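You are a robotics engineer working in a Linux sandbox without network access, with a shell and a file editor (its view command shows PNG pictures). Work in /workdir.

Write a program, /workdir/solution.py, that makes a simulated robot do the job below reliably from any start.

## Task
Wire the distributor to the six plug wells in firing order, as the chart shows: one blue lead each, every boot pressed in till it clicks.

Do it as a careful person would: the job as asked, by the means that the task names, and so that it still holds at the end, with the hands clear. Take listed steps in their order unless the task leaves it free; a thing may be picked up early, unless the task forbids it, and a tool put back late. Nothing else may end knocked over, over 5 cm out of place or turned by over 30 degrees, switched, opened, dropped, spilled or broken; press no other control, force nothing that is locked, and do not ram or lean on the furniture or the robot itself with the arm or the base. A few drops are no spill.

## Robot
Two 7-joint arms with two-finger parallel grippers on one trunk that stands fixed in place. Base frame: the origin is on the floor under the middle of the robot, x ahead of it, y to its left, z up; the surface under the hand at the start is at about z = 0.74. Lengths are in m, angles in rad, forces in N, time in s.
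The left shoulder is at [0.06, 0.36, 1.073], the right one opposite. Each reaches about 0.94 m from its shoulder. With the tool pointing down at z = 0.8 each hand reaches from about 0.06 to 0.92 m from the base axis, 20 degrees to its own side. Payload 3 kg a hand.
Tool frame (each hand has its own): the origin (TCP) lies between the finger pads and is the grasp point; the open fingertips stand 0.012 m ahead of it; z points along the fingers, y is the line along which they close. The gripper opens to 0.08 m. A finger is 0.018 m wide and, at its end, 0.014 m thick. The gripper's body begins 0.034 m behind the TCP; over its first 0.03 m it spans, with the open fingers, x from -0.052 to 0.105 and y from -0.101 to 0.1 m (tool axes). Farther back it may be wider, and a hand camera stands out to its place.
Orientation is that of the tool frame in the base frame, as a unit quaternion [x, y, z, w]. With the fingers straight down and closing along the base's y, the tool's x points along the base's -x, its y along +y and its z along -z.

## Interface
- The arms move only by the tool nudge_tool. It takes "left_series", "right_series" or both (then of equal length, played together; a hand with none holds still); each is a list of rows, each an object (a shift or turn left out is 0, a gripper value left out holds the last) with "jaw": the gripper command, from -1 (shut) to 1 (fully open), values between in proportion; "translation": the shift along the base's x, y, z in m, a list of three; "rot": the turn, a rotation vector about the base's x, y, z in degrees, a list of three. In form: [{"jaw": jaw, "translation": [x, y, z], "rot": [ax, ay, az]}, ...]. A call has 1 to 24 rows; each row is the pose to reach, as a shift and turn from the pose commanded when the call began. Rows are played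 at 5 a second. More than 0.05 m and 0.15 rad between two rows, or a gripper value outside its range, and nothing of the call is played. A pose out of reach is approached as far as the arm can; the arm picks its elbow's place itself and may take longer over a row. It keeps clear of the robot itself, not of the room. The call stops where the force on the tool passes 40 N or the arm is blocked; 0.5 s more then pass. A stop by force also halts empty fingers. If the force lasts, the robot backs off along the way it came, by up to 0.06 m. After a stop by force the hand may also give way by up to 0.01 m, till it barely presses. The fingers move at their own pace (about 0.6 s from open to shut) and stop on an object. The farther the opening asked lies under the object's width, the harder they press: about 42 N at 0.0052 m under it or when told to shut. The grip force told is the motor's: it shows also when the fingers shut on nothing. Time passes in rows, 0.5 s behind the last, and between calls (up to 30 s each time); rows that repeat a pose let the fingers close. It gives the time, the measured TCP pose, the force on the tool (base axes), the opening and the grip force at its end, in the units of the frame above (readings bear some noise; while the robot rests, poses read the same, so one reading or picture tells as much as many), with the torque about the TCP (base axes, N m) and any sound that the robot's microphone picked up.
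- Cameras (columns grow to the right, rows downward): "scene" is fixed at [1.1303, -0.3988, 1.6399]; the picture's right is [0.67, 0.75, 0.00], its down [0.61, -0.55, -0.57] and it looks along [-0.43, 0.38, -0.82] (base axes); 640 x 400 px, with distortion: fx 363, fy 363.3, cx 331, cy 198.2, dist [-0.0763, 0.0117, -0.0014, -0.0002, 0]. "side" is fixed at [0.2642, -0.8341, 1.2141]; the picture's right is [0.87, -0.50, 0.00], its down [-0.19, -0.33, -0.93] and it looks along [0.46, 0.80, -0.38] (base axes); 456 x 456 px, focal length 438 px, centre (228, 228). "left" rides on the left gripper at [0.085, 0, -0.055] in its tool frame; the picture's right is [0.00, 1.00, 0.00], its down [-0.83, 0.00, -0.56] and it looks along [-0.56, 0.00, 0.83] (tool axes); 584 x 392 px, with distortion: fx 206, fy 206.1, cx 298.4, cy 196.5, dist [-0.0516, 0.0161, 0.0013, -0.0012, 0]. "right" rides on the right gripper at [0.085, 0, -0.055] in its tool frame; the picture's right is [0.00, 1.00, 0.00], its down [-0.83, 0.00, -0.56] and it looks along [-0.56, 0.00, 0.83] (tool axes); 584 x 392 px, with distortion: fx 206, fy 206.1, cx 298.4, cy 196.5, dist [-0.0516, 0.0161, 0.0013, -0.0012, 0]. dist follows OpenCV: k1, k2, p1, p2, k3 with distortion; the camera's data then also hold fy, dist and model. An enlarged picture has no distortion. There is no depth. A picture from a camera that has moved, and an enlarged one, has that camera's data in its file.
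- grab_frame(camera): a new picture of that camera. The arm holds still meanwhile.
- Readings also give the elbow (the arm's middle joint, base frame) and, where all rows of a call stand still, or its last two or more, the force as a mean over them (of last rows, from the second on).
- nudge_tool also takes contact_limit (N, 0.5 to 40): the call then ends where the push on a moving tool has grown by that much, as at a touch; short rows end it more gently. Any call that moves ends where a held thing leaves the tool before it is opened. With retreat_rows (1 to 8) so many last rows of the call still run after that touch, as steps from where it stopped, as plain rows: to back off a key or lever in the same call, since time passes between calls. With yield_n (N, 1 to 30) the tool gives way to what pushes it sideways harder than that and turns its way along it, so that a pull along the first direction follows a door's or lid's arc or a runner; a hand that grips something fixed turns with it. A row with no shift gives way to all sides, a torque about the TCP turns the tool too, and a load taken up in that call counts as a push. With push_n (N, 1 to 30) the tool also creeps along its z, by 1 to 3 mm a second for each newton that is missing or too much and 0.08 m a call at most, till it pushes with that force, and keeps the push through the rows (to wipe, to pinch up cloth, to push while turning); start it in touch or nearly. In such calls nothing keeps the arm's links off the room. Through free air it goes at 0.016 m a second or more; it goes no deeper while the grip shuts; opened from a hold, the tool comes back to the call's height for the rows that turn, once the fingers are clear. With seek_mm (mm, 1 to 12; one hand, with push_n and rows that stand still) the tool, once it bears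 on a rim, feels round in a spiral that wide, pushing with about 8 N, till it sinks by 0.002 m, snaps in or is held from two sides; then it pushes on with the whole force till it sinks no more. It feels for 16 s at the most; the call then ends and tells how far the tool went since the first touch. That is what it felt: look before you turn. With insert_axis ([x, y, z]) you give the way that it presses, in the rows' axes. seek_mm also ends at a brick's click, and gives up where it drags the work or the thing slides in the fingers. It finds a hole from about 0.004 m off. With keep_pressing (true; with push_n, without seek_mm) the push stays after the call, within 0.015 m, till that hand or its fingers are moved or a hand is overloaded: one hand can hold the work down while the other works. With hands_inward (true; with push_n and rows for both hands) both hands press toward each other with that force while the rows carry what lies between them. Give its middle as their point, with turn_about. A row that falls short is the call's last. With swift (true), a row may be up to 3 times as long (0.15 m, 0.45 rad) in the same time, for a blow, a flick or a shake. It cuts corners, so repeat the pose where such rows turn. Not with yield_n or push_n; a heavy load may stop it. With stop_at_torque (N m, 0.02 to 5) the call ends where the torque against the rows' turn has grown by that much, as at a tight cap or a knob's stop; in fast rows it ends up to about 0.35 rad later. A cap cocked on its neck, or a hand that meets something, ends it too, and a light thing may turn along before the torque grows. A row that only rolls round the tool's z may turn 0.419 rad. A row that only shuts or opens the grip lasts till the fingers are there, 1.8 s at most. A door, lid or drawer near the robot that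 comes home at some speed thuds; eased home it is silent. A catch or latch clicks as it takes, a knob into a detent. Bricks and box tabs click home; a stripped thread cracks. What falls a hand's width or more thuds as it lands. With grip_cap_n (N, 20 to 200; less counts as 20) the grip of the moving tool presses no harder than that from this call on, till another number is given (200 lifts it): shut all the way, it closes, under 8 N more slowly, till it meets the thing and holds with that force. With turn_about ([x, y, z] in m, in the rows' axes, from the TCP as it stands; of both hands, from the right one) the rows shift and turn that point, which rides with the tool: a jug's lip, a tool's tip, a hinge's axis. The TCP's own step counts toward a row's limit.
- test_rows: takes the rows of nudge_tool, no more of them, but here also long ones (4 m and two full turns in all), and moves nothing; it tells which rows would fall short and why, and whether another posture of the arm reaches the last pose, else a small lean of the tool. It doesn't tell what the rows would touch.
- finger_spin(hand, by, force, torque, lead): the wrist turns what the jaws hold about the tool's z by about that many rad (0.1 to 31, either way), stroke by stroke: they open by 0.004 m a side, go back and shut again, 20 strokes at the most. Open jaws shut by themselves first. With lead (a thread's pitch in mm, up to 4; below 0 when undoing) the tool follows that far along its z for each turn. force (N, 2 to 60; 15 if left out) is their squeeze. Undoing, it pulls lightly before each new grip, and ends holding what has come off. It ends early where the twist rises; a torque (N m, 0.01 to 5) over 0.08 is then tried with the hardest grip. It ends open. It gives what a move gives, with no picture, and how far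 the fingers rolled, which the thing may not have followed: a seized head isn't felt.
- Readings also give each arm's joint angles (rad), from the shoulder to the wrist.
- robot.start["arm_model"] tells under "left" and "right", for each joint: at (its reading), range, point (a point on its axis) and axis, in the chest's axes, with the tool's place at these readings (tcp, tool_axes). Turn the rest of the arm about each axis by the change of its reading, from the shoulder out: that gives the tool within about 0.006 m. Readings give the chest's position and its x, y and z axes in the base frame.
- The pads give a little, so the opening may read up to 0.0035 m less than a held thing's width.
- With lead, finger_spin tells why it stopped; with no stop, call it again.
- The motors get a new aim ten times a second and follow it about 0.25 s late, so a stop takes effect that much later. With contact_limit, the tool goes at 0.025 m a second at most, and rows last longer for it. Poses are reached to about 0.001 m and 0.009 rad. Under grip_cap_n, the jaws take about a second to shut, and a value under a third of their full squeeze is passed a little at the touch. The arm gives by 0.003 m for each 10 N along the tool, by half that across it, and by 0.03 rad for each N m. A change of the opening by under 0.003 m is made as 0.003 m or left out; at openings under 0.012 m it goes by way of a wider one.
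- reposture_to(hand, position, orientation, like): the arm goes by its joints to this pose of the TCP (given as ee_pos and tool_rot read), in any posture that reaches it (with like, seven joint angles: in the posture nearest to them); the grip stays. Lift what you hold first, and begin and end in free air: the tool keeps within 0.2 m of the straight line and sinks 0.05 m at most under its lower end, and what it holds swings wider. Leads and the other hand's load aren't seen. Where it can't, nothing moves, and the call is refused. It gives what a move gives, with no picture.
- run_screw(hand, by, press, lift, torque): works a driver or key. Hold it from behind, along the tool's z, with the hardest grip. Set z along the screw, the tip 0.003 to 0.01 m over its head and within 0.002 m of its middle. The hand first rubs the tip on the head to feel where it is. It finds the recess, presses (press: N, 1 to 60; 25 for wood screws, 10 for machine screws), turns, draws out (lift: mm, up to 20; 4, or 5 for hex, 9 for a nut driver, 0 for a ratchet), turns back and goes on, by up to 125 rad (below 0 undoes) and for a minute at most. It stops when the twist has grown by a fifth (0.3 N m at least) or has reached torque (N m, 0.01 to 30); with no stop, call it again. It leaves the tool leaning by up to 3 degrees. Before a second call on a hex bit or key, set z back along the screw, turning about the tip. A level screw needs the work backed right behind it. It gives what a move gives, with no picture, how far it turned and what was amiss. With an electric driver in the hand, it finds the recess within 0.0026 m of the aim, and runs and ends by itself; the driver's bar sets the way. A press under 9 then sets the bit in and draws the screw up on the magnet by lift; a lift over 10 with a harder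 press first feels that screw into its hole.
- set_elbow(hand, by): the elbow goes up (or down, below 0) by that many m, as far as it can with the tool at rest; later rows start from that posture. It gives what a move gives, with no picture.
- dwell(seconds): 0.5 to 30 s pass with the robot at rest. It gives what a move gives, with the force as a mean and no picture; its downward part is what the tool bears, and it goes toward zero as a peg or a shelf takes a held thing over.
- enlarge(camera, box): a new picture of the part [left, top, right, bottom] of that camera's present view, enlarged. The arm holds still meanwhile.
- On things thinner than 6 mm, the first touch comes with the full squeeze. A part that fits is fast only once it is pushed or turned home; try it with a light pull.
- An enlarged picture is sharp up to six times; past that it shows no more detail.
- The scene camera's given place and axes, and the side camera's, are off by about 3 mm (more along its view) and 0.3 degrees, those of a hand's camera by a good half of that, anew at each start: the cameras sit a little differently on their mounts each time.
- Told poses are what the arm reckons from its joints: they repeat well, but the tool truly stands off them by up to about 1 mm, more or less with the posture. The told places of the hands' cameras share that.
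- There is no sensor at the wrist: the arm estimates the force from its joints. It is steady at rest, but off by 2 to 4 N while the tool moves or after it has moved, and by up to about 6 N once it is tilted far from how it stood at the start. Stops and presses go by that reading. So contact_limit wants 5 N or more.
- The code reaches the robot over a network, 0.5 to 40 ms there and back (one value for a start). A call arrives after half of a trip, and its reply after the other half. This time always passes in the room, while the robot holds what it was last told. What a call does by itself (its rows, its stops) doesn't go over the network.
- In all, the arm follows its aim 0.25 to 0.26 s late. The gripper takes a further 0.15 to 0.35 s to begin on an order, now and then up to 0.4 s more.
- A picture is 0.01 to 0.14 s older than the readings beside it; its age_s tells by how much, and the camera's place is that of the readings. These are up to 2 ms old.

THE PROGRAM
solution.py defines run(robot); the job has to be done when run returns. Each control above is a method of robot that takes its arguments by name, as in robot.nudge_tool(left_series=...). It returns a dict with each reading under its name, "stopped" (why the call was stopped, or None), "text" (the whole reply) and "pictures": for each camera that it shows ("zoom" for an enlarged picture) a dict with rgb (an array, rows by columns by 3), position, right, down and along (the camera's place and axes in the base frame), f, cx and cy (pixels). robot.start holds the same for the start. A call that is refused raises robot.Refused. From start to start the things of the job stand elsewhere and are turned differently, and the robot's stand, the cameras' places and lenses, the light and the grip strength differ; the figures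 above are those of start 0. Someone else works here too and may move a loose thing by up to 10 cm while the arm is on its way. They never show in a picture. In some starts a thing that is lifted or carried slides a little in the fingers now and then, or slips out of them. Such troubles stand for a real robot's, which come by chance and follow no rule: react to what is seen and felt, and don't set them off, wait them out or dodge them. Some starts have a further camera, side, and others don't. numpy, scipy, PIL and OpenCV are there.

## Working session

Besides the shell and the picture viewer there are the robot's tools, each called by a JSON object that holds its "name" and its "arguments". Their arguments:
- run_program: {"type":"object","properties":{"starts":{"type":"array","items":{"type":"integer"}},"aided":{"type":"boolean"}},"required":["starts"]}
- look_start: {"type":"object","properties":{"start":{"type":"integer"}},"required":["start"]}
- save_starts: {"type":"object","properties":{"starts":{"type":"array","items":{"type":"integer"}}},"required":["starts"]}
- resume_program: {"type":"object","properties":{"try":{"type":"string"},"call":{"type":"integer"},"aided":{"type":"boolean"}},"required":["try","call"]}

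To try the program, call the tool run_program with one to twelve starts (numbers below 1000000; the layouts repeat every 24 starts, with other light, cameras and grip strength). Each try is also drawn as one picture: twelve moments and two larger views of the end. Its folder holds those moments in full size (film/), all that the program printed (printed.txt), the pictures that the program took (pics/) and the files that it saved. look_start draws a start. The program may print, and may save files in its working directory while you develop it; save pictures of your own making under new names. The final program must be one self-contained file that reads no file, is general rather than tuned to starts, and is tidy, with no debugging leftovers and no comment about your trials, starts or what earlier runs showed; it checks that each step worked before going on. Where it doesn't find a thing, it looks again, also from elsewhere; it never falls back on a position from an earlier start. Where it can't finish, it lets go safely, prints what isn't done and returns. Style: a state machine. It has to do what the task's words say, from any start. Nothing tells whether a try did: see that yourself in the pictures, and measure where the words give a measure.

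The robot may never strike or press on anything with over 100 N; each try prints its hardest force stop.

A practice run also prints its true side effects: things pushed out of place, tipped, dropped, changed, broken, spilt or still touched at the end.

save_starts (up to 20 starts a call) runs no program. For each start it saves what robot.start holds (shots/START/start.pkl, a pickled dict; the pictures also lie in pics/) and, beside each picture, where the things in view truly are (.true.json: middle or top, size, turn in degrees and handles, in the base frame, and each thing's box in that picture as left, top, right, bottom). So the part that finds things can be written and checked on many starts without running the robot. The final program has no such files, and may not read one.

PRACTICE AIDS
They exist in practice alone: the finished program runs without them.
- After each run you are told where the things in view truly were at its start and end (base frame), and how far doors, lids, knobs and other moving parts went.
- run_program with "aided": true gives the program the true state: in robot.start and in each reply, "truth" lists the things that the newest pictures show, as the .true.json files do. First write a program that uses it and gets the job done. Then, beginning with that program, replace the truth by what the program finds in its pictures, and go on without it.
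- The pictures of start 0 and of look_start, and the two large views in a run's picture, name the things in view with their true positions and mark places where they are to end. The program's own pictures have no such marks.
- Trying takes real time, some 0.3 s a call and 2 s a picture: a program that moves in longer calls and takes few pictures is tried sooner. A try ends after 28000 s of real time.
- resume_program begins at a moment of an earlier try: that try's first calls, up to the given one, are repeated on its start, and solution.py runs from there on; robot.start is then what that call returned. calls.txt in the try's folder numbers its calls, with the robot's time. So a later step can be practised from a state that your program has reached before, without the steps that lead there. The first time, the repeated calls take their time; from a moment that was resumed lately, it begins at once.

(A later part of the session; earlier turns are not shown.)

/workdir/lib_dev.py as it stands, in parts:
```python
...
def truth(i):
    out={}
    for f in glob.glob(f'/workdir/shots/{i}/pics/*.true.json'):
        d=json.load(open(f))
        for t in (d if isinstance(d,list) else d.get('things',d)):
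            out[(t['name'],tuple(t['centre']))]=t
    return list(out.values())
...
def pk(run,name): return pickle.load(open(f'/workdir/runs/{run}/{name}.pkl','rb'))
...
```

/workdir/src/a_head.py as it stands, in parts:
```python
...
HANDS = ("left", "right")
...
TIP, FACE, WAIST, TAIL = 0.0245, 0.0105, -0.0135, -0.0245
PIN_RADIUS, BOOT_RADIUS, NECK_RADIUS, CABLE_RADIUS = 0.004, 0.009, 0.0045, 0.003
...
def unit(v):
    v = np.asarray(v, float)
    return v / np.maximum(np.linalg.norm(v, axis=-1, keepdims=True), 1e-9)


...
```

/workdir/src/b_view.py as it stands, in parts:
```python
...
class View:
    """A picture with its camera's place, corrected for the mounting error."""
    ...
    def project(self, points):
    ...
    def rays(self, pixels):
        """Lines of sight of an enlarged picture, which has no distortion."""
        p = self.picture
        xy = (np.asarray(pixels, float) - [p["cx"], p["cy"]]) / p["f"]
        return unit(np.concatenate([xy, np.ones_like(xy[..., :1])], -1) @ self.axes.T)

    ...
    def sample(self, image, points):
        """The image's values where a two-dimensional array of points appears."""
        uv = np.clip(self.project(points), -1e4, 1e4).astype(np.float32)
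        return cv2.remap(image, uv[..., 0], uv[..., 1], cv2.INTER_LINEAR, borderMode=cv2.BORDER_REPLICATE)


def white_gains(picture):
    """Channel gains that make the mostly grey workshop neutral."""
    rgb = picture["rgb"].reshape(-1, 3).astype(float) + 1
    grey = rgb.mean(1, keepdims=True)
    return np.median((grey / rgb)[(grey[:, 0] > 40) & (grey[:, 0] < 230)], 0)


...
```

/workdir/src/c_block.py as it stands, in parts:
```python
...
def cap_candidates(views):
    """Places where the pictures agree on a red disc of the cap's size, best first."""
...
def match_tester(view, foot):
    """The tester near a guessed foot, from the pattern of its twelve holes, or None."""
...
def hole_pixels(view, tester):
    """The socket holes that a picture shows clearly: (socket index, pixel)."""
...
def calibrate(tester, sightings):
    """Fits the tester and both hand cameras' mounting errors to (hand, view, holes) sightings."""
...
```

View /workdir/v/a.png

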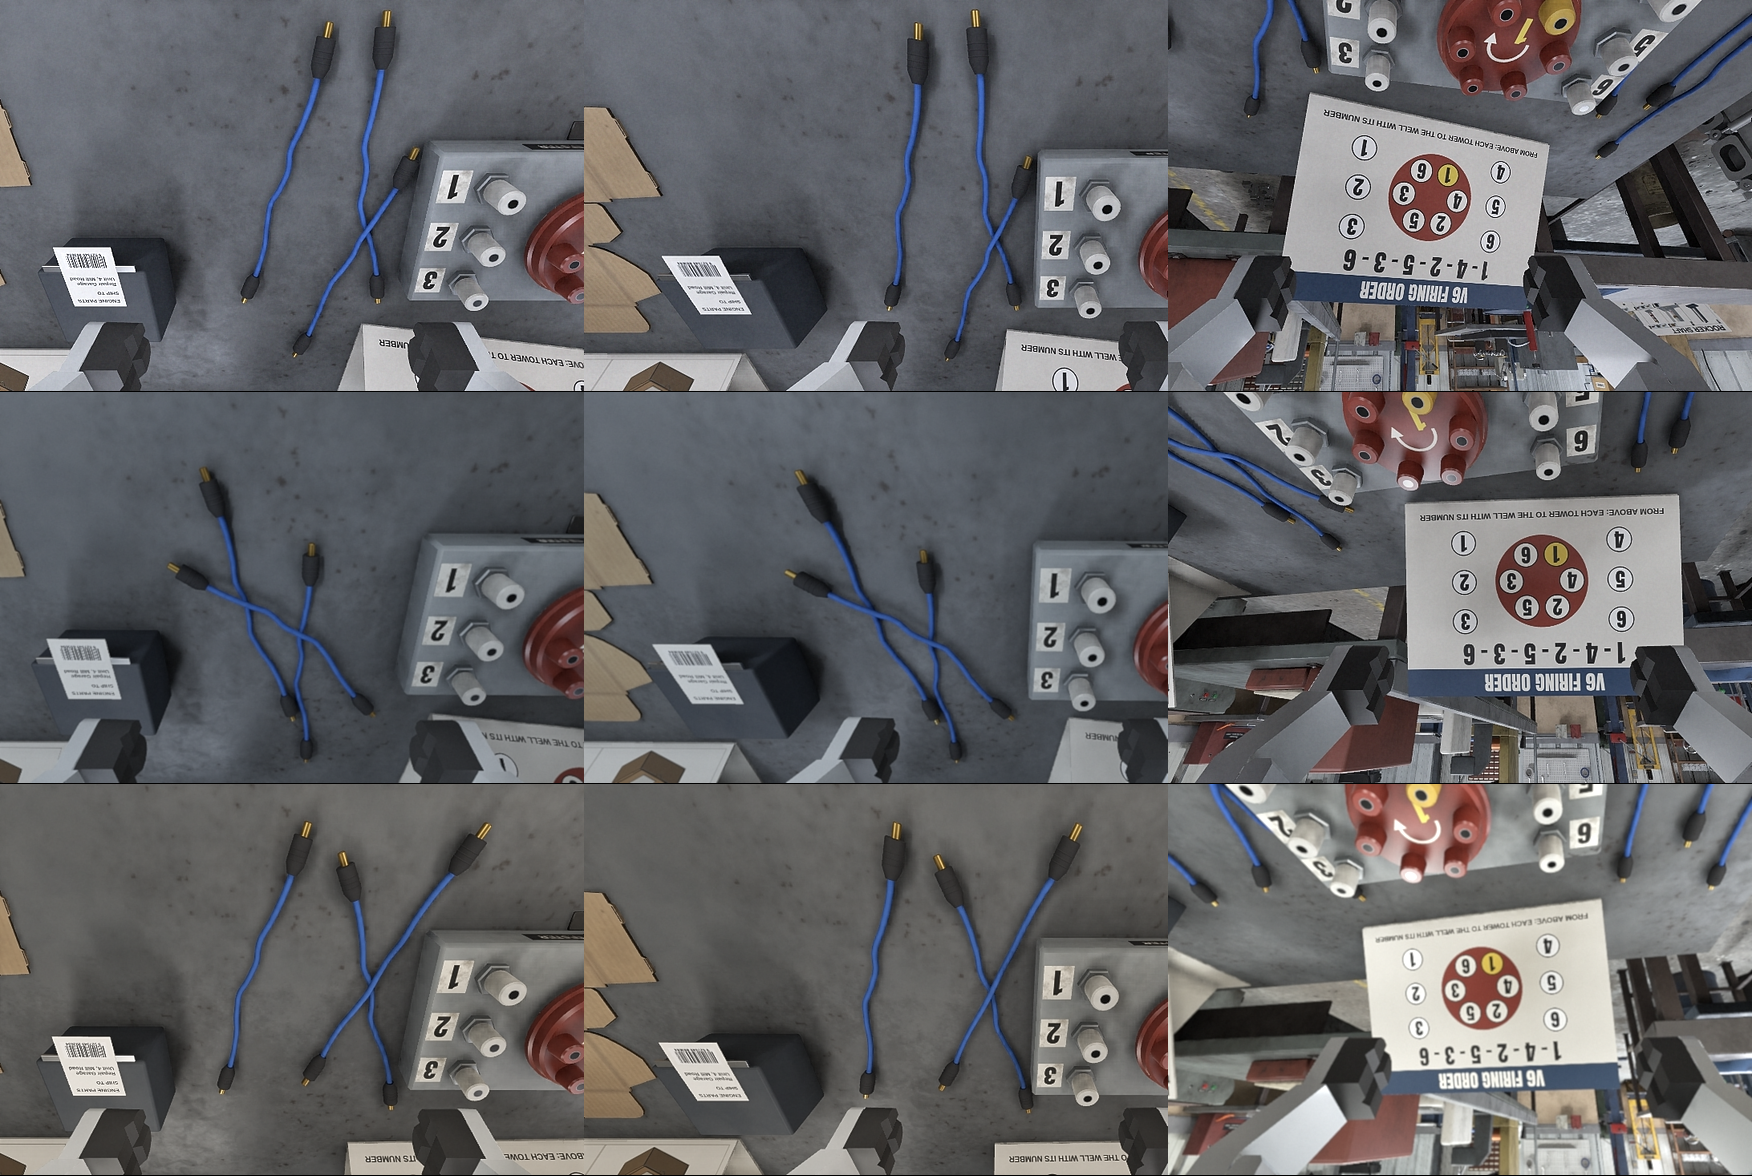

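```bash
cd /workdir/src; cat > d_boot.py <<'E'
# ---------------------------------------------------------------- boots

class Boot:
    """A boot's middle, the direction of its pin, and how well the pictures bore it out."""

    def __init__(self, centre, axis, score=0.0):
        self.centre, self.axis, self.score = np.array(centre, float), unit(axis), score

    def at(self, station):
        return self.centre + station * self.axis

    def carried(self, position, axes):
        """From a tool's frame to the base frame."""
        return Boot(position + axes @ self.centre, axes @ self.axis, self.score)

    def seen_from(self, position, axes):
        """From the base frame to a tool's frame."""
        return Boot((self.centre - position) @ axes, self.axis @ axes, self.score)


def outline(*rows):
    """Mirrors rows of outline points to both sides of the axis."""
    rows = np.array(rows, float)
    return np.concatenate([rows, rows * [1, -1, 1, 1, -1, 1, 1]])


# Outline points by colour: station, offset across, bulge along the axis of a rim seen with the
# pin toward / away from the camera, outward normal (across, along), weight.
BOOT_OUTLINE = {
    "brass": outline(*[(s, PIN_RADIUS, 0, 0, 1, 0, 1) for s in (0.016, 0.019, 0.022)],
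                     (TIP, 0.0012, 0.003, 0.003, 0, 1, 1.2),
                     (FACE, 0.0012, -PIN_RADIUS, 0.008, 0, -1, 1)),
    "shade": outline(*[(s, BOOT_RADIUS, 0, 0, 1, 0, 0.6) for s in (0.008, 0.003, -0.003, -0.009)],
                     (FACE, 0.0062, 0.0055, 0.0055, 0, 1, 0.6),
                     (-0.017, 0.0076, 0, 0, 0.93, -0.38, 0.6),
                     (-0.022, 0.0055, 0, 0, 0.93, -0.38, 0.6)),
    "blue": outline((TAIL, 0.001, -NECK_RADIUS, CABLE_RADIUS, 0, 1, 2),
                    *[(s, CABLE_RADIUS, 0, 0, 1, 0, 1) for s in (-0.030, -0.035)]),
}


def outline_match(view, centres, axes, gap):
    """For many poses at once: how well colours change across the boot's outline, up to 1."""
    total = weights = 0
    for colour, rows in BOOT_OUTLINE.items():
        station, offset, toward, away, out_across, out_along, weight = rows.T
        spine = centres[:, None] + station[:, None] * axes[:, None]
        sight = unit(spine - view.position)
        across = unit(np.cross(axes[:, None], sight))
        along = np.cross(sight, across)
        facing = -np.sum(axes[:, None] * sight, -1)
        edge = spine + offset[:, None] * across + np.where(facing > 0, toward * facing, -away * facing)[..., None] * along
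        normal = out_across[:, None] * across + out_along[:, None] * along
        image = getattr(view, colour)
        for reach in (gap, gap / 2):
            step = view.sample(image, edge - reach * normal) - view.sample(image, edge + reach * normal)
            total = total + (np.tanh(step / 0.3) if colour == "shade" else step) @ weight
            weights += weight.sum()
    return total / weights


def fit_boot(views, guess, shift=0.004, swing=15.0, penalty=None):
    """Refines a boot's pose by a shrinking random search; penalty(centres, axes) holds what is known."""
    rng = np.random.default_rng(0)
    origin = np.r_[guess.centre, guess.axis * 0.025]
    spread = np.diag(np.repeat([shift, np.radians(swing) * 0.025], 3) ** 2)
    for gap in np.geomspace(max(shift, 0.002), 0.0008, 14):
        trials = rng.multivariate_normal(origin, spread, 240)
        trials[:, 3:] = unit(trials[:, 3:]) * 0.025
        centres, axes = trials[:, :3], unit(trials[:, 3:])
        scores = np.mean([outline_match(view, centres, axes, gap) for view in views], 0)
        if penalty:
            scores -= penalty(centres, axes)
        best = trials[np.argsort(-scores)[:24]]
        spread = 0.3 * spread + 0.7 * (best - origin).T @ (best - origin) / len(best) + 1e-9 * np.eye(6)
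        origin = best.mean(0)
    boot = Boot(origin[:3], origin[3:])
    boot.score = np.mean([outline_match(view, boot.centre[None], boot.axis[None], 0.002) for view in views])
    return boot


def brass_spots(view):
    """Lines of sight to the small brass patches of a picture."""
    _, _, stats, middles = cv2.connectedComponentsWithStats((view.brass > 0.5).astype(np.uint8))
    area = stats[1:, cv2.CC_STAT_AREA] / view.picture["f"] ** 2
    return view.rays(middles[1:][(area > 2e-5) & (area < 0.03) & (stats[1:, cv2.CC_STAT_AREA] >= 5)])


def sphere_directions(count):
    k = np.arange(count) + 0.5
    height, bearing = 1 - 2 * k / count, k * np.pi * (3 - np.sqrt(5))
    return np.stack([np.sqrt(1 - height ** 2) * np.cos(bearing), np.sqrt(1 - height ** 2) * np.sin(bearing), height], 1)


def find_boots(views, allowed):
    """The boots with bare pins that two pictures agree on, best first; allowed(points) bounds the search."""
    first, second = views[0], views[-1]
    a, b = brass_spots(first)[:, None], brass_spots(second)[None]
    base = second.position - first.position
    cosine = np.sum(a * b, -1)
    reach_a = (a @ base - cosine * (b @ base)) / np.maximum(1 - cosine ** 2, 1e-6)
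    on_a = first.position + reach_a[..., None] * a
    on_b = second.position + (reach_a * cosine - b @ base)[..., None] * b
    pins = (on_a + on_b) / 2
    pins = pins[(np.linalg.norm(on_a - on_b, axis=-1) < 0.009) & (reach_a > 0.05) & allowed(pins)]
    axes, seeds = sphere_directions(500), []
    for pin in pins:
        centres = pin - axes * (TIP + FACE) / 2
        scores = np.mean([outline_match(view, centres, axes, 0.004) for view in views], 0)
        seeds.append(Boot(centres[scores.argmax()], axes[scores.argmax()], scores.max()))
    boots = []
    for seed in sorted(seeds, key=lambda s: -s.score)[:16]:
        if seed.score > 0.15 and all(np.linalg.norm(seed.centre - known.centre) > 0.012 for known in boots):
            boot = fit_boot(views, seed, 0.003)
            if boot.score > 0.42:
                boots.append(boot)
    return sorted(boots, key=lambda boot: -boot.score)


E
cd ..; cat > dev.py <<'E'
import glob,pickle,os,sys,time
exec(''.join(open(f).read() for f in sorted(glob.glob('/workdir/src/[a-y]_*.py'))))
from lib_dev import truth,pk,sheet
np.set_printoptions(precision=4,suppress=True,linewidth=170)
def survey(run):
    d=pk(run,'data'); pics=d['start']['pictures']; gains={k:white_gains(p) for k,p in pics.items()}
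    foot=cap_candidates([View(p,gains=gains[k]) for k,p in pics.items()])[0]
    T=match_tester(View(d['cal'][0][1],gains=gains['left']),foot)
    S=[(h,View(p,gains=gains[h])) for h,p in d['cal']]; S=[(h,v,hole_pixels(v,T)) for h,v in S]
    T,m=calibrate(T,S)
    return d,T,m,gains
def draw_boot(im,v,b,col=(0,255,0)):
    p=v.project(np.array([b.at(TIP),b.at(FACE),b.at(TAIL)])).astype(int)
    cv2.line(im,tuple(map(int,p[0])),tuple(map(int,p[2])),col,1); cv2.circle(im,tuple(map(int,p[1])),2,col,-1)
E
cat > t1.py <<'E'
from dev import *
for s in (1,2,17,21):
    d,T,m,g=survey(f'008_start{s}'); tr=[t for t in truth(s) if t['name']=='lead boot']
    for h in HANDS:
        t0=time.time(); V=[View(p,m[h],g[h]) for p in d['side'][h]]
        B=find_boots(V,lambda p:(p[...,2]>0.73)&(p[...,2]<0.9))
        print(s,h,round(time.time()-t0,1))
        for b in B:
            t=min(tr,key=lambda t:np.linalg.norm(t['centre']-b.centre))
            print('   ',round(b.score,2),b.centre,(b.centre-t['centre']).round(4),round((np.degrees(np.arctan2(b.axis[1],b.axis[0]))-t['yaw'])%180-90,1),round(np.degrees(b.axis[2]),1))
E
python3 t1.py
```

```text
1 left 0.4
    0.78 [0.3594 0.117  0.7469] [ 0.0004  0.     -0.0021] 0.8 -0.5
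    0.74 [0.4644 0.255  0.7464] [ 0.1374  0.043  -0.0026] -3.8 0.6
    0.72 [0.3275 0.2122 0.7453] [ 0.0005  0.0002 -0.0037] 0.2 -3.3
    0.64 [0.6294 0.2199 0.7467] [ 0.0014  0.0019 -0.0023] 0.4 0.8
    0.56 [0.6602 0.1582 0.7465] [ 0.0022  0.0012 -0.0025] 0.3 1.1
1 right 0.3
    0.8 [ 0.3405 -0.3034  0.7453] [ 0.0025  0.0016 -0.0037] -0.3 -0.3
    0.79 [ 0.3491 -0.3602  0.7447] [ 0.0021  0.0008 -0.0043] -0.2 -0.6
    0.6 [ 0.4671 -0.2596  0.7451] [ 0.0021  0.0024 -0.0039] -1.1 -1.4
    0.58 [ 0.6412 -0.4434  0.7461] [ 0.0042  0.0016 -0.0029] -0.1 7.8
    0.56 [ 0.6399 -0.2688  0.7462] [ 0.0039  0.0032 -0.0028] -0.0 1.3
2 left 0.3
    0.77 [0.6425 0.3044 0.7476] [ 0.0955  0.1174 -0.0014] -23.2 1.9
    0.76 [0.5488 0.1845 0.7499] [ 0.0018 -0.0025  0.0009] -0.2 0.9
    0.73 [0.5618 0.1277 0.7506] [ 0.0018 -0.0023  0.0016] -0.2 -0.2
    0.57 [0.8214 0.311  0.7541] [ 0.0024 -0.002  -0.0009] -0.8 4.0
    0.54 [0.8606 0.1598 0.7494] [ 0.0016 -0.0022  0.0004] 0.3 1.4
    0.5 [0.5544 0.1654 0.8515] [ 0.0074 -0.0216  0.1025] -0.4 -37.5
2 right 0.3
    0.83 [ 0.5442 -0.244   0.7484] [ 0.0002 -0.002  -0.0016] -0.3 -0.6
    0.78 [ 0.6076 -0.3367  0.7477] [-0.0004 -0.0027 -0.0013] -0.3 0.8
    0.76 [ 0.6    -0.4504  0.7484] [-0.     -0.0024 -0.0006] -0.4 0.7
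    0.53 [ 0.9004 -0.4273  0.7482] [ 0.0004 -0.0033 -0.0008] -1.5 1.0
    0.5 [ 0.894  -0.2388  0.7475] [ 0.002  -0.0028 -0.0015] 0.0 1.0
17 left 0.5
    0.83 [0.36   0.1932 0.7481] [ 0.001  -0.0008 -0.0009] 0.7 -0.1
    0.81 [0.338  0.3363 0.7486] [ 0.003   0.0923 -0.0004] 5.6 0.2
    0.77 [0.3354 0.243  0.7483] [ 0.0004 -0.001  -0.0007] 0.5 0.5
    0.61 [0.6362 0.255  0.7479] [ 0.0002 -0.002  -0.0011] -0.6 4.1
    0.6 [0.6361 0.3788 0.748 ] [ 0.0001  0.1218 -0.001 ] 5.4 3.4
    0.57 [0.661  0.2132 0.7477] [ 0.001  -0.0018 -0.0013] -0.0 4.4
17 right 0.3
    0.81 [ 0.4849 -0.4554  0.7491] [ 0.0009 -0.0014  0.0001] 2.0 -2.4
    0.8 [ 0.3944 -0.4204  0.7489] [ 0.0014 -0.0014 -0.0001] 1.8 -1.4
    0.76 [ 0.4712 -0.3169  0.7482] [ 0.0022 -0.0019 -0.0008] 0.2 1.5
    0.43 [ 0.6839 -0.3374  0.7487] [ 0.0019 -0.0024 -0.0003] -1.3 0.9
21 left 0.3
    0.77 [0.4383 0.3186 0.7499] [-0.0017 -0.0014  0.0009] -0.3 -0.7
    0.75 [0.5292 0.3544 0.7493] [0.0892 0.0344 0.0003] 4.0 1.8
    0.62 [0.4905 0.2423 0.7507] [-0.0015 -0.0007  0.0017] -0.4 1.0
    0.53 [0.738  0.3189 0.7491] [-0.003  -0.0021  0.0001] 0.4 0.3
    0.45 [0.7896 0.2465 0.7498] [-0.0034 -0.0015  0.0008] -0.7 -0.5
21 right 0.3
    0.82 [ 0.4525 -0.1234  0.7514] [-0.0015 -0.0014  0.0004] 88.6 5.6
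    0.81 [ 0.4528 -0.2856  0.7494] [-0.0012 -0.0006  0.0004] -0.1 1.3
    0.79 [ 0.4778 -0.2366  0.75  ] [-0.0012 -0.0006  0.001 ] -0.0 0.5
    0.69 [ 0.7212 -0.2611  0.7512] [-0.0018 -0.0011  0.0002] -88.5 8.9
    0.54 [ 0.7667 -0.1507  0.7493] [-0.0023 -0.0007  0.0003] 0.0 0.9
```

```bash
cd /workdir; ls; ls src runs; cat src/a_head.py src/b_view.py
```

```text
__pycache__
base.py
dev.py
exp.py
fitblock.py
kin.py
lib_dev.py
pics
runs
shots
solution.py
src
start0
t1.py
v
runs:
003_start0
004_start0
005_start0
006_start0
007_start0
008_start1
008_start17
008_start2
008_start21

src:
a_head.py
b_view.py
c_block.py
d_boot.py
"""Wires the distributor to the six plug wells, one lead after the other.

The hand on the well's side lifts a lead by one boot and the other hand takes the
hanging end out of the air. That end goes into the tower, the first into the well.
"""
import cv2
import numpy as np
from scipy.optimize import least_squares
from scipy.spatial.transform import Rotation

X, Y, Z = np.eye(3)
HANDS = ("left", "right")
SIDE = {"left": 1.0, "right": -1.0}
OTHER = {"left": "right", "right": "left"}
FINGERS_DOWN = np.diag([-1.0, 1.0, -1.0])
CAMERA_AT = np.array([0.085, 0.0, -0.055])
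TABLE_Z = 0.74

# The chart: towers clockwise from the yellow one, wells 1-3 right and 4-6 left.
FIRING_ORDER = (1, 4, 2, 5, 3, 6)

# The tester, from the middle of its foot.
BLOCK_HALF = np.array([0.093, 0.175])
BLOCK_HEIGHT = 0.046
CAP_RADIUS, CAP_HEIGHT = 0.065, 0.082
TOWER_RING, TOWER_HEIGHT = 0.046, 0.102
WELLS = {n + 1: np.array([0.06 * (n % 3 - 1), 0.118 if n > 2 else -0.118, 0.09]) for n in range(6)}
HOLE_RADIUS, SOCKET_RADIUS = 0.0045, 0.012

# A boot, along its axis from its middle toward the pin.
TIP, FACE, WAIST, TAIL = 0.0245, 0.0105, -0.0135, -0.0245
PIN_RADIUS, BOOT_RADIUS, NECK_RADIUS, CABLE_RADIUS = 0.004, 0.009, 0.0045, 0.003
PLUG_DEPTH = 0.013


def unit(v):
    v = np.asarray(v, float)
    return v / np.maximum(np.linalg.norm(v, axis=-1, keepdims=True), 1e-9)


def turn(axis, degrees):
    return Rotation.from_rotvec(unit(axis) * np.radians(degrees)).as_matrix()


def angle_between(a, b):
    return np.degrees(np.arccos(np.clip(np.sum(unit(a) * unit(b), -1), -1, 1)))


def ramp(value, low, high):
    return np.clip((value - low) / (high - low), 0, 1)


def grid(*axes):
    return np.stack(np.meshgrid(*axes, indexing="ij"), -1)


# ---------------------------------------------------------------- pictures

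class View:
    """A picture with its camera's place, corrected for the mounting error."""

    def __init__(self, picture, mount=np.zeros(6), gains=np.ones(3)):
        self.picture = picture
        self.place(mount)
        self.rgb = cv2.GaussianBlur(picture["rgb"].astype(np.float32), (0, 0), 0.7) * gains.astype(np.float32)
        r, g, b = self.rgb.transpose(2, 0, 1)
        total = r + g + b + 20
        self.grey = (r + g + b) / 3
        self.blue = ramp((b - r) / total, 0.17, 0.31)
        self.brass = ramp((g - b) / total, 0.045, 0.11) * ramp((r - g) / total, 0.0, 0.04)
        self.red = ramp((r - g) / total, 0.08, 0.18) * (1 - self.brass)
        self.shade = -np.log(self.grey + 8)

    def place(self, mount):
        axes = np.stack([self.picture[k] for k in ("right", "down", "along")], 1)
        self.position = self.picture["position"] + axes @ mount[:3]
        self.axes = axes @ Rotation.from_rotvec(mount[3:]).as_matrix()

    def project(self, points):
        p = self.picture
        local = (np.asarray(points) - self.position) @ self.axes
        depth = np.maximum(local[..., 2], 1e-3)
        x, y = local[..., 0] / depth, local[..., 1] / depth
        if "dist" in p:
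            k1, k2, p1, p2, k3 = p["dist"]
            r = np.minimum(x * x + y * y, 4.0)
            gain = 1 + k1 * r + k2 * r ** 2 + k3 * r ** 3
            x, y = (x * gain + 2 * p1 * x * y + p2 * (r + 2 * x * x),
                    y * gain + p1 * (r + 2 * y * y) + 2 * p2 * x * y)
        return np.stack([p["f"] * x + p["cx"], p.get("fy", p["f"]) * y + p["cy"]], -1)

    def rays(self, pixels):
        """Lines of sight of an enlarged picture, which has no distortion."""
        p = self.picture
        xy = (np.asarray(pixels, float) - [p["cx"], p["cy"]]) / p["f"]
        return unit(np.concatenate([xy, np.ones_like(xy[..., :1])], -1) @ self.axes.T)

    def shows(self, points, border=0):
        uv = self.project(points)
        return np.all((uv >= border) & (uv <= np.array(self.grey.shape[::-1]) - 1 - border), -1)

    def sample(self, image, points):
        """The image's values where a two-dimensional array of points appears."""
        uv = np.clip(self.project(points), -1e4, 1e4).astype(np.float32)
        return cv2.remap(image, uv[..., 0], uv[..., 1], cv2.INTER_LINEAR, borderMode=cv2.BORDER_REPLICATE)


def white_gains(picture):
    """Channel gains that make the mostly grey workshop neutral."""
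    rgb = picture["rgb"].reshape(-1, 3).astype(float) + 1
    grey = rgb.mean(1, keepdims=True)
    return np.median((grey / rgb)[(grey[:, 0] > 40) & (grey[:, 0] < 230)], 0)


def level_patch(centre, half, step):
    """A level square of points round a centre."""
    ticks = np.arange(-round(half / step), round(half / step) + 1) * step
    return centre + grid(ticks, ticks, [0.0])[:, :, 0]
```

```bash
cd /workdir; cat src/c_block.py src/d_boot.py
```

```text
# ---------------------------------------------------------------- the tester

class Tester:
    """The block's foot, its turn, and the bearing of the yellow tower (degrees)."""

    def __init__(self, foot, yaw, first_tower):
        self.foot, self.yaw, self.first_tower = np.array(foot, float), yaw, first_tower
        self.axes = turn(Z, yaw)

    def well(self, number):
        return self.foot + self.axes @ WELLS[number]

    def tower(self, number):
        bearing = self.first_tower - 60 * FIRING_ORDER.index(number)
        return self.foot + turn(Z, bearing) @ X * TOWER_RING + Z * TOWER_HEIGHT

    def sockets(self):
        return np.array([self.tower(n) for n in WELLS] + [self.well(n) for n in WELLS])


def cap_candidates(views):
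    """Places where the pictures agree on a red disc of the cap's size, best first."""
    step = 0.003
    points = level_patch(np.array([0.6, 0.0, TABLE_Z + CAP_HEIGHT]), 0.42, step)
    radius = np.linalg.norm(level_patch(np.zeros(3), 1.4 * CAP_RADIUS, step), axis=-1)
    disc, ring = radius < CAP_RADIUS, (radius > 1.1 * CAP_RADIUS) & (radius < 1.4 * CAP_RADIUS)
    kernel = disc / disc.sum() - ring / ring.sum()
    votes = np.zeros(points.shape[:2], np.float32)
    for view in views:
        red = view.sample(view.red, points) * view.shows(points)
        votes += np.maximum(cv2.filter2D(red, -1, kernel), 0) ** 2
    found = []
    while votes.max() > 0.1 and len(found) < 3:
        best = points[np.unravel_index(votes.argmax(), votes.shape)]
        found.append(np.array([best[0], best[1], TABLE_Z]))
        votes[np.linalg.norm(points - best, axis=-1) < 0.09] = 0
    return found


def hole_response(view, points, step):
    """How much each point of a level patch looks like the middle of a socket's hole."""
    offset = (np.linalg.norm(level_patch(np.zeros(3), 0.007, step), axis=-1) - HOLE_RADIUS) / max(step, 0.0004)
    weight = np.exp(-offset ** 2 / 2)
    kernel = weight * (offset - np.average(offset, weights=weight))
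    response = cv2.filter2D(-view.sample(view.shade, points), -1, kernel / np.abs(kernel).sum())
    return response * view.shows(points, 8)


def match_tester(view, foot):
    """The tester near a guessed foot, from the pattern of its twelve holes, or None."""
    step, reach, half = 0.001, 45, 200

    def best_fit(height, patterns):
        response = hole_response(view, level_patch(foot + Z * height, half * step, step), step)
        response = cv2.dilate(np.clip(response, 0, 0.15), np.ones((3, 3), np.uint8))
        response = cv2.GaussianBlur(response, (0, 0), 0.8)
        sums = np.array([sum(response[i - reach:i + reach + 1, j - reach:j + reach + 1]
                             for i, j in np.rint(pattern[:, :2] / step).astype(int) + half)
                         for pattern in patterns])
        return sums / 6

    yaws, bearings = np.arange(-45, 45, 0.5), np.arange(0, 60, 1.5)
    wells = best_fit(WELLS[1][2], [np.array(list(WELLS.values())) @ turn(Z, yaw).T for yaw in yaws])
    towers = best_fit(TOWER_HEIGHT, [np.array([turn(Z, b + 60 * k) @ X * TOWER_RING for k in range(6)])
                                     for b in bearings])
    both = wells.max(0) + towers.max(0)
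    i, j = np.unravel_index(both.argmax(), both.shape)
    if wells[:, i, j].max() < 0.07:
        return None
    foot = foot + np.array([i - reach, j - reach, 0]) * step
    six = bearings[towers[:, i, j].argmax()] + 60 * np.arange(6)
    rim = np.array([turn(Z, a) @ X * 0.008 for a in range(0, 360, 20)])
    tops = np.array([foot + turn(Z, b) @ X * TOWER_RING + Z * TOWER_HEIGHT for b in six])
    yellow = view.sample(view.brass, np.concatenate([tops[:, None] + rim, tops[:, None] + rim - 0.008 * Z], 1)).mean(1)
    if yellow.max() < 0.2 + np.sort(yellow)[-2]:
        return None
    return Tester(foot, yaws[wells[:, i, j].argmax()], six[yellow.argmax()])


def hole_pixels(view, tester):
    """The socket holes that a picture shows clearly: (socket index, pixel)."""
    step, found = 0.0002, []
    for index, socket in enumerate(tester.sockets()):
        points = level_patch(socket, 0.014, step)
        response = hole_response(view, points, step)[35:-35, 35:-35]
        if response.max() > 0.1:
            i, j = np.unravel_index(response.argmax(), response.shape)
            found.append((index, view.project(points[i + 35, j + 35])))
    return found


def calibrate(tester, sightings):
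    """Fits the tester and both hand cameras' mounting errors to (hand, view, holes) sightings."""

    def unpack(v):
        return (Tester(tester.foot + v[:3], tester.yaw + np.degrees(v[3]), tester.first_tower + np.degrees(v[4])),
                {"left": v[5:11], "right": v[11:17]})

    def residuals(v):
        fitted, mounts = unpack(v)
        sockets = fitted.sockets()
        errors = [[(fitted.foot[2] - TABLE_Z) / 0.0003]]
        for hand, view, holes in sightings:
            view.place(mounts[hand])
            for index, pixel in holes:
                scale = np.linalg.norm(sockets[index] - view.position) / view.picture["f"]
                errors.append((view.project(sockets[index]) - pixel) * scale / 0.0005)
        errors += [mount / np.repeat([0.0015, 0.002], 3) for mount in mounts.values()]
        return np.concatenate(errors)

    return unpack(least_squares(residuals, np.zeros(17), loss="soft_l1", x_scale=0.001).x)


# ---------------------------------------------------------------- boots

class Boot:
    """A boot's middle, the direction of its pin, and how well the pictures bore it out."""

    def __init__(self, centre, axis, score=0.0):
        self.centre, self.axis, self.score = np.array(centre, float), unit(axis), score

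    def at(self, station):
        return self.centre + station * self.axis

    def carried(self, position, axes):
        """From a tool's frame to the base frame."""
        return Boot(position + axes @ self.centre, axes @ self.axis, self.score)

    def seen_from(self, position, axes):
        """From the base frame to a tool's frame."""
        return Boot((self.centre - position) @ axes, self.axis @ axes, self.score)


def outline(*rows):
    """Mirrors rows of outline points to both sides of the axis."""
    rows = np.array(rows, float)
    return np.concatenate([rows, rows * [1, -1, 1, 1, -1, 1, 1]])


# Outline points by colour: station, offset across, bulge along the axis of a rim seen with the
# pin toward / away from the camera, outward normal (across, along), weight.
BOOT_OUTLINE = {
    "brass": outline(*[(s, PIN_RADIUS, 0, 0, 1, 0, 1) for s in (0.016, 0.019, 0.022)],
                     (TIP, 0.0012, 0.003, 0.003, 0, 1, 1.2),
                     (FACE, 0.0012, -PIN_RADIUS, 0.008, 0, -1, 1)),
    "shade": outline(*[(s, BOOT_RADIUS, 0, 0, 1, 0, 0.6) for s in (0.008, 0.003, -0.003, -0.009)],
                     (FACE, 0.0062, 0.0055, 0.0055, 0, 1, 0.6),
                     (-0.017, 0.0076, 0, 0, 0.93, -0.38, 0.6),
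                     (-0.022, 0.0055, 0, 0, 0.93, -0.38, 0.6)),
    "blue": outline((TAIL, 0.001, -NECK_RADIUS, CABLE_RADIUS, 0, 1, 2),
                    *[(s, CABLE_RADIUS, 0, 0, 1, 0, 1) for s in (-0.030, -0.035)]),
}


def outline_match(view, centres, axes, gap):
    """For many poses at once: how well colours change across the boot's outline, up to 1."""
    total = weights = 0
    for colour, rows in BOOT_OUTLINE.items():
        station, offset, toward, away, out_across, out_along, weight = rows.T
        spine = centres[:, None] + station[:, None] * axes[:, None]
        sight = unit(spine - view.position)
        across = unit(np.cross(axes[:, None], sight))
        along = np.cross(sight, across)
        facing = -np.sum(axes[:, None] * sight, -1)
        edge = spine + offset[:, None] * across + np.where(facing > 0, toward * facing, -away * facing)[..., None] * along
        normal = out_across[:, None] * across + out_along[:, None] * along
        image = getattr(view, colour)
        for reach in (gap, gap / 2):
            step = view.sample(image, edge - reach * normal) - view.sample(image, edge + reach * normal)
            total = total + (np.tanh(step / 0.3) if colour == "shade" else step) @ weight
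            weights += weight.sum()
    return total / weights


def fit_boot(views, guess, shift=0.004, swing=15.0, penalty=None):
    """Refines a boot's pose by a shrinking random search; penalty(centres, axes) holds what is known."""
    rng = np.random.default_rng(0)
    origin = np.r_[guess.centre, guess.axis * 0.025]
    spread = np.diag(np.repeat([shift, np.radians(swing) * 0.025], 3) ** 2)
    for gap in np.geomspace(max(shift, 0.002), 0.0008, 14):
        trials = rng.multivariate_normal(origin, spread, 240)
        trials[:, 3:] = unit(trials[:, 3:]) * 0.025
        centres, axes = trials[:, :3], unit(trials[:, 3:])
        scores = np.mean([outline_match(view, centres, axes, gap) for view in views], 0)
        if penalty:
            scores -= penalty(centres, axes)
        best = trials[np.argsort(-scores)[:24]]
        spread = 0.3 * spread + 0.7 * (best - origin).T @ (best - origin) / len(best) + 1e-9 * np.eye(6)
        origin = best.mean(0)
    boot = Boot(origin[:3], origin[3:])
    boot.score = np.mean([outline_match(view, boot.centre[None], boot.axis[None], 0.002) for view in views])
    return boot


def brass_spots(view):
    """Lines of sight to the small brass patches of a picture."""
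    _, _, stats, middles = cv2.connectedComponentsWithStats((view.brass > 0.5).astype(np.uint8))
    area = stats[1:, cv2.CC_STAT_AREA] / view.picture["f"] ** 2
    return view.rays(middles[1:][(area > 2e-5) & (area < 0.03) & (stats[1:, cv2.CC_STAT_AREA] >= 5)])


def sphere_directions(count):
    k = np.arange(count) + 0.5
    height, bearing = 1 - 2 * k / count, k * np.pi * (3 - np.sqrt(5))
    return np.stack([np.sqrt(1 - height ** 2) * np.cos(bearing), np.sqrt(1 - height ** 2) * np.sin(bearing), height], 1)


def find_boots(views, allowed):
    """The boots with bare pins that two pictures agree on, best first; allowed(points) bounds the search."""
    first, second = views[0], views[-1]
    a, b = brass_spots(first)[:, None], brass_spots(second)[None]
    base = second.position - first.position
    cosine = np.sum(a * b, -1)
    reach_a = (a @ base - cosine * (b @ base)) / np.maximum(1 - cosine ** 2, 1e-6)
    on_a = first.position + reach_a[..., None] * a
    on_b = second.position + (reach_a * cosine - b @ base)[..., None] * b
    pins = (on_a + on_b) / 2
    pins = pins[(np.linalg.norm(on_a - on_b, axis=-1) < 0.009) & (reach_a > 0.05) & allowed(pins)]
    axes, seeds = sphere_directions(500), []
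    for pin in pins:
        centres = pin - axes * (TIP + FACE) / 2
        scores = np.mean([outline_match(view, centres, axes, 0.004) for view in views], 0)
        seeds.append(Boot(centres[scores.argmax()], axes[scores.argmax()], scores.max()))
    boots = []
    for seed in sorted(seeds, key=lambda s: -s.score)[:16]:
        if seed.score > 0.15 and all(np.linalg.norm(seed.centre - known.centre) > 0.012 for known in boots):
            boot = fit_boot(views, seed, 0.003)
            if boot.score > 0.42:
                boots.append(boot)
    return sorted(boots, key=lambda boot: -boot.score)
```

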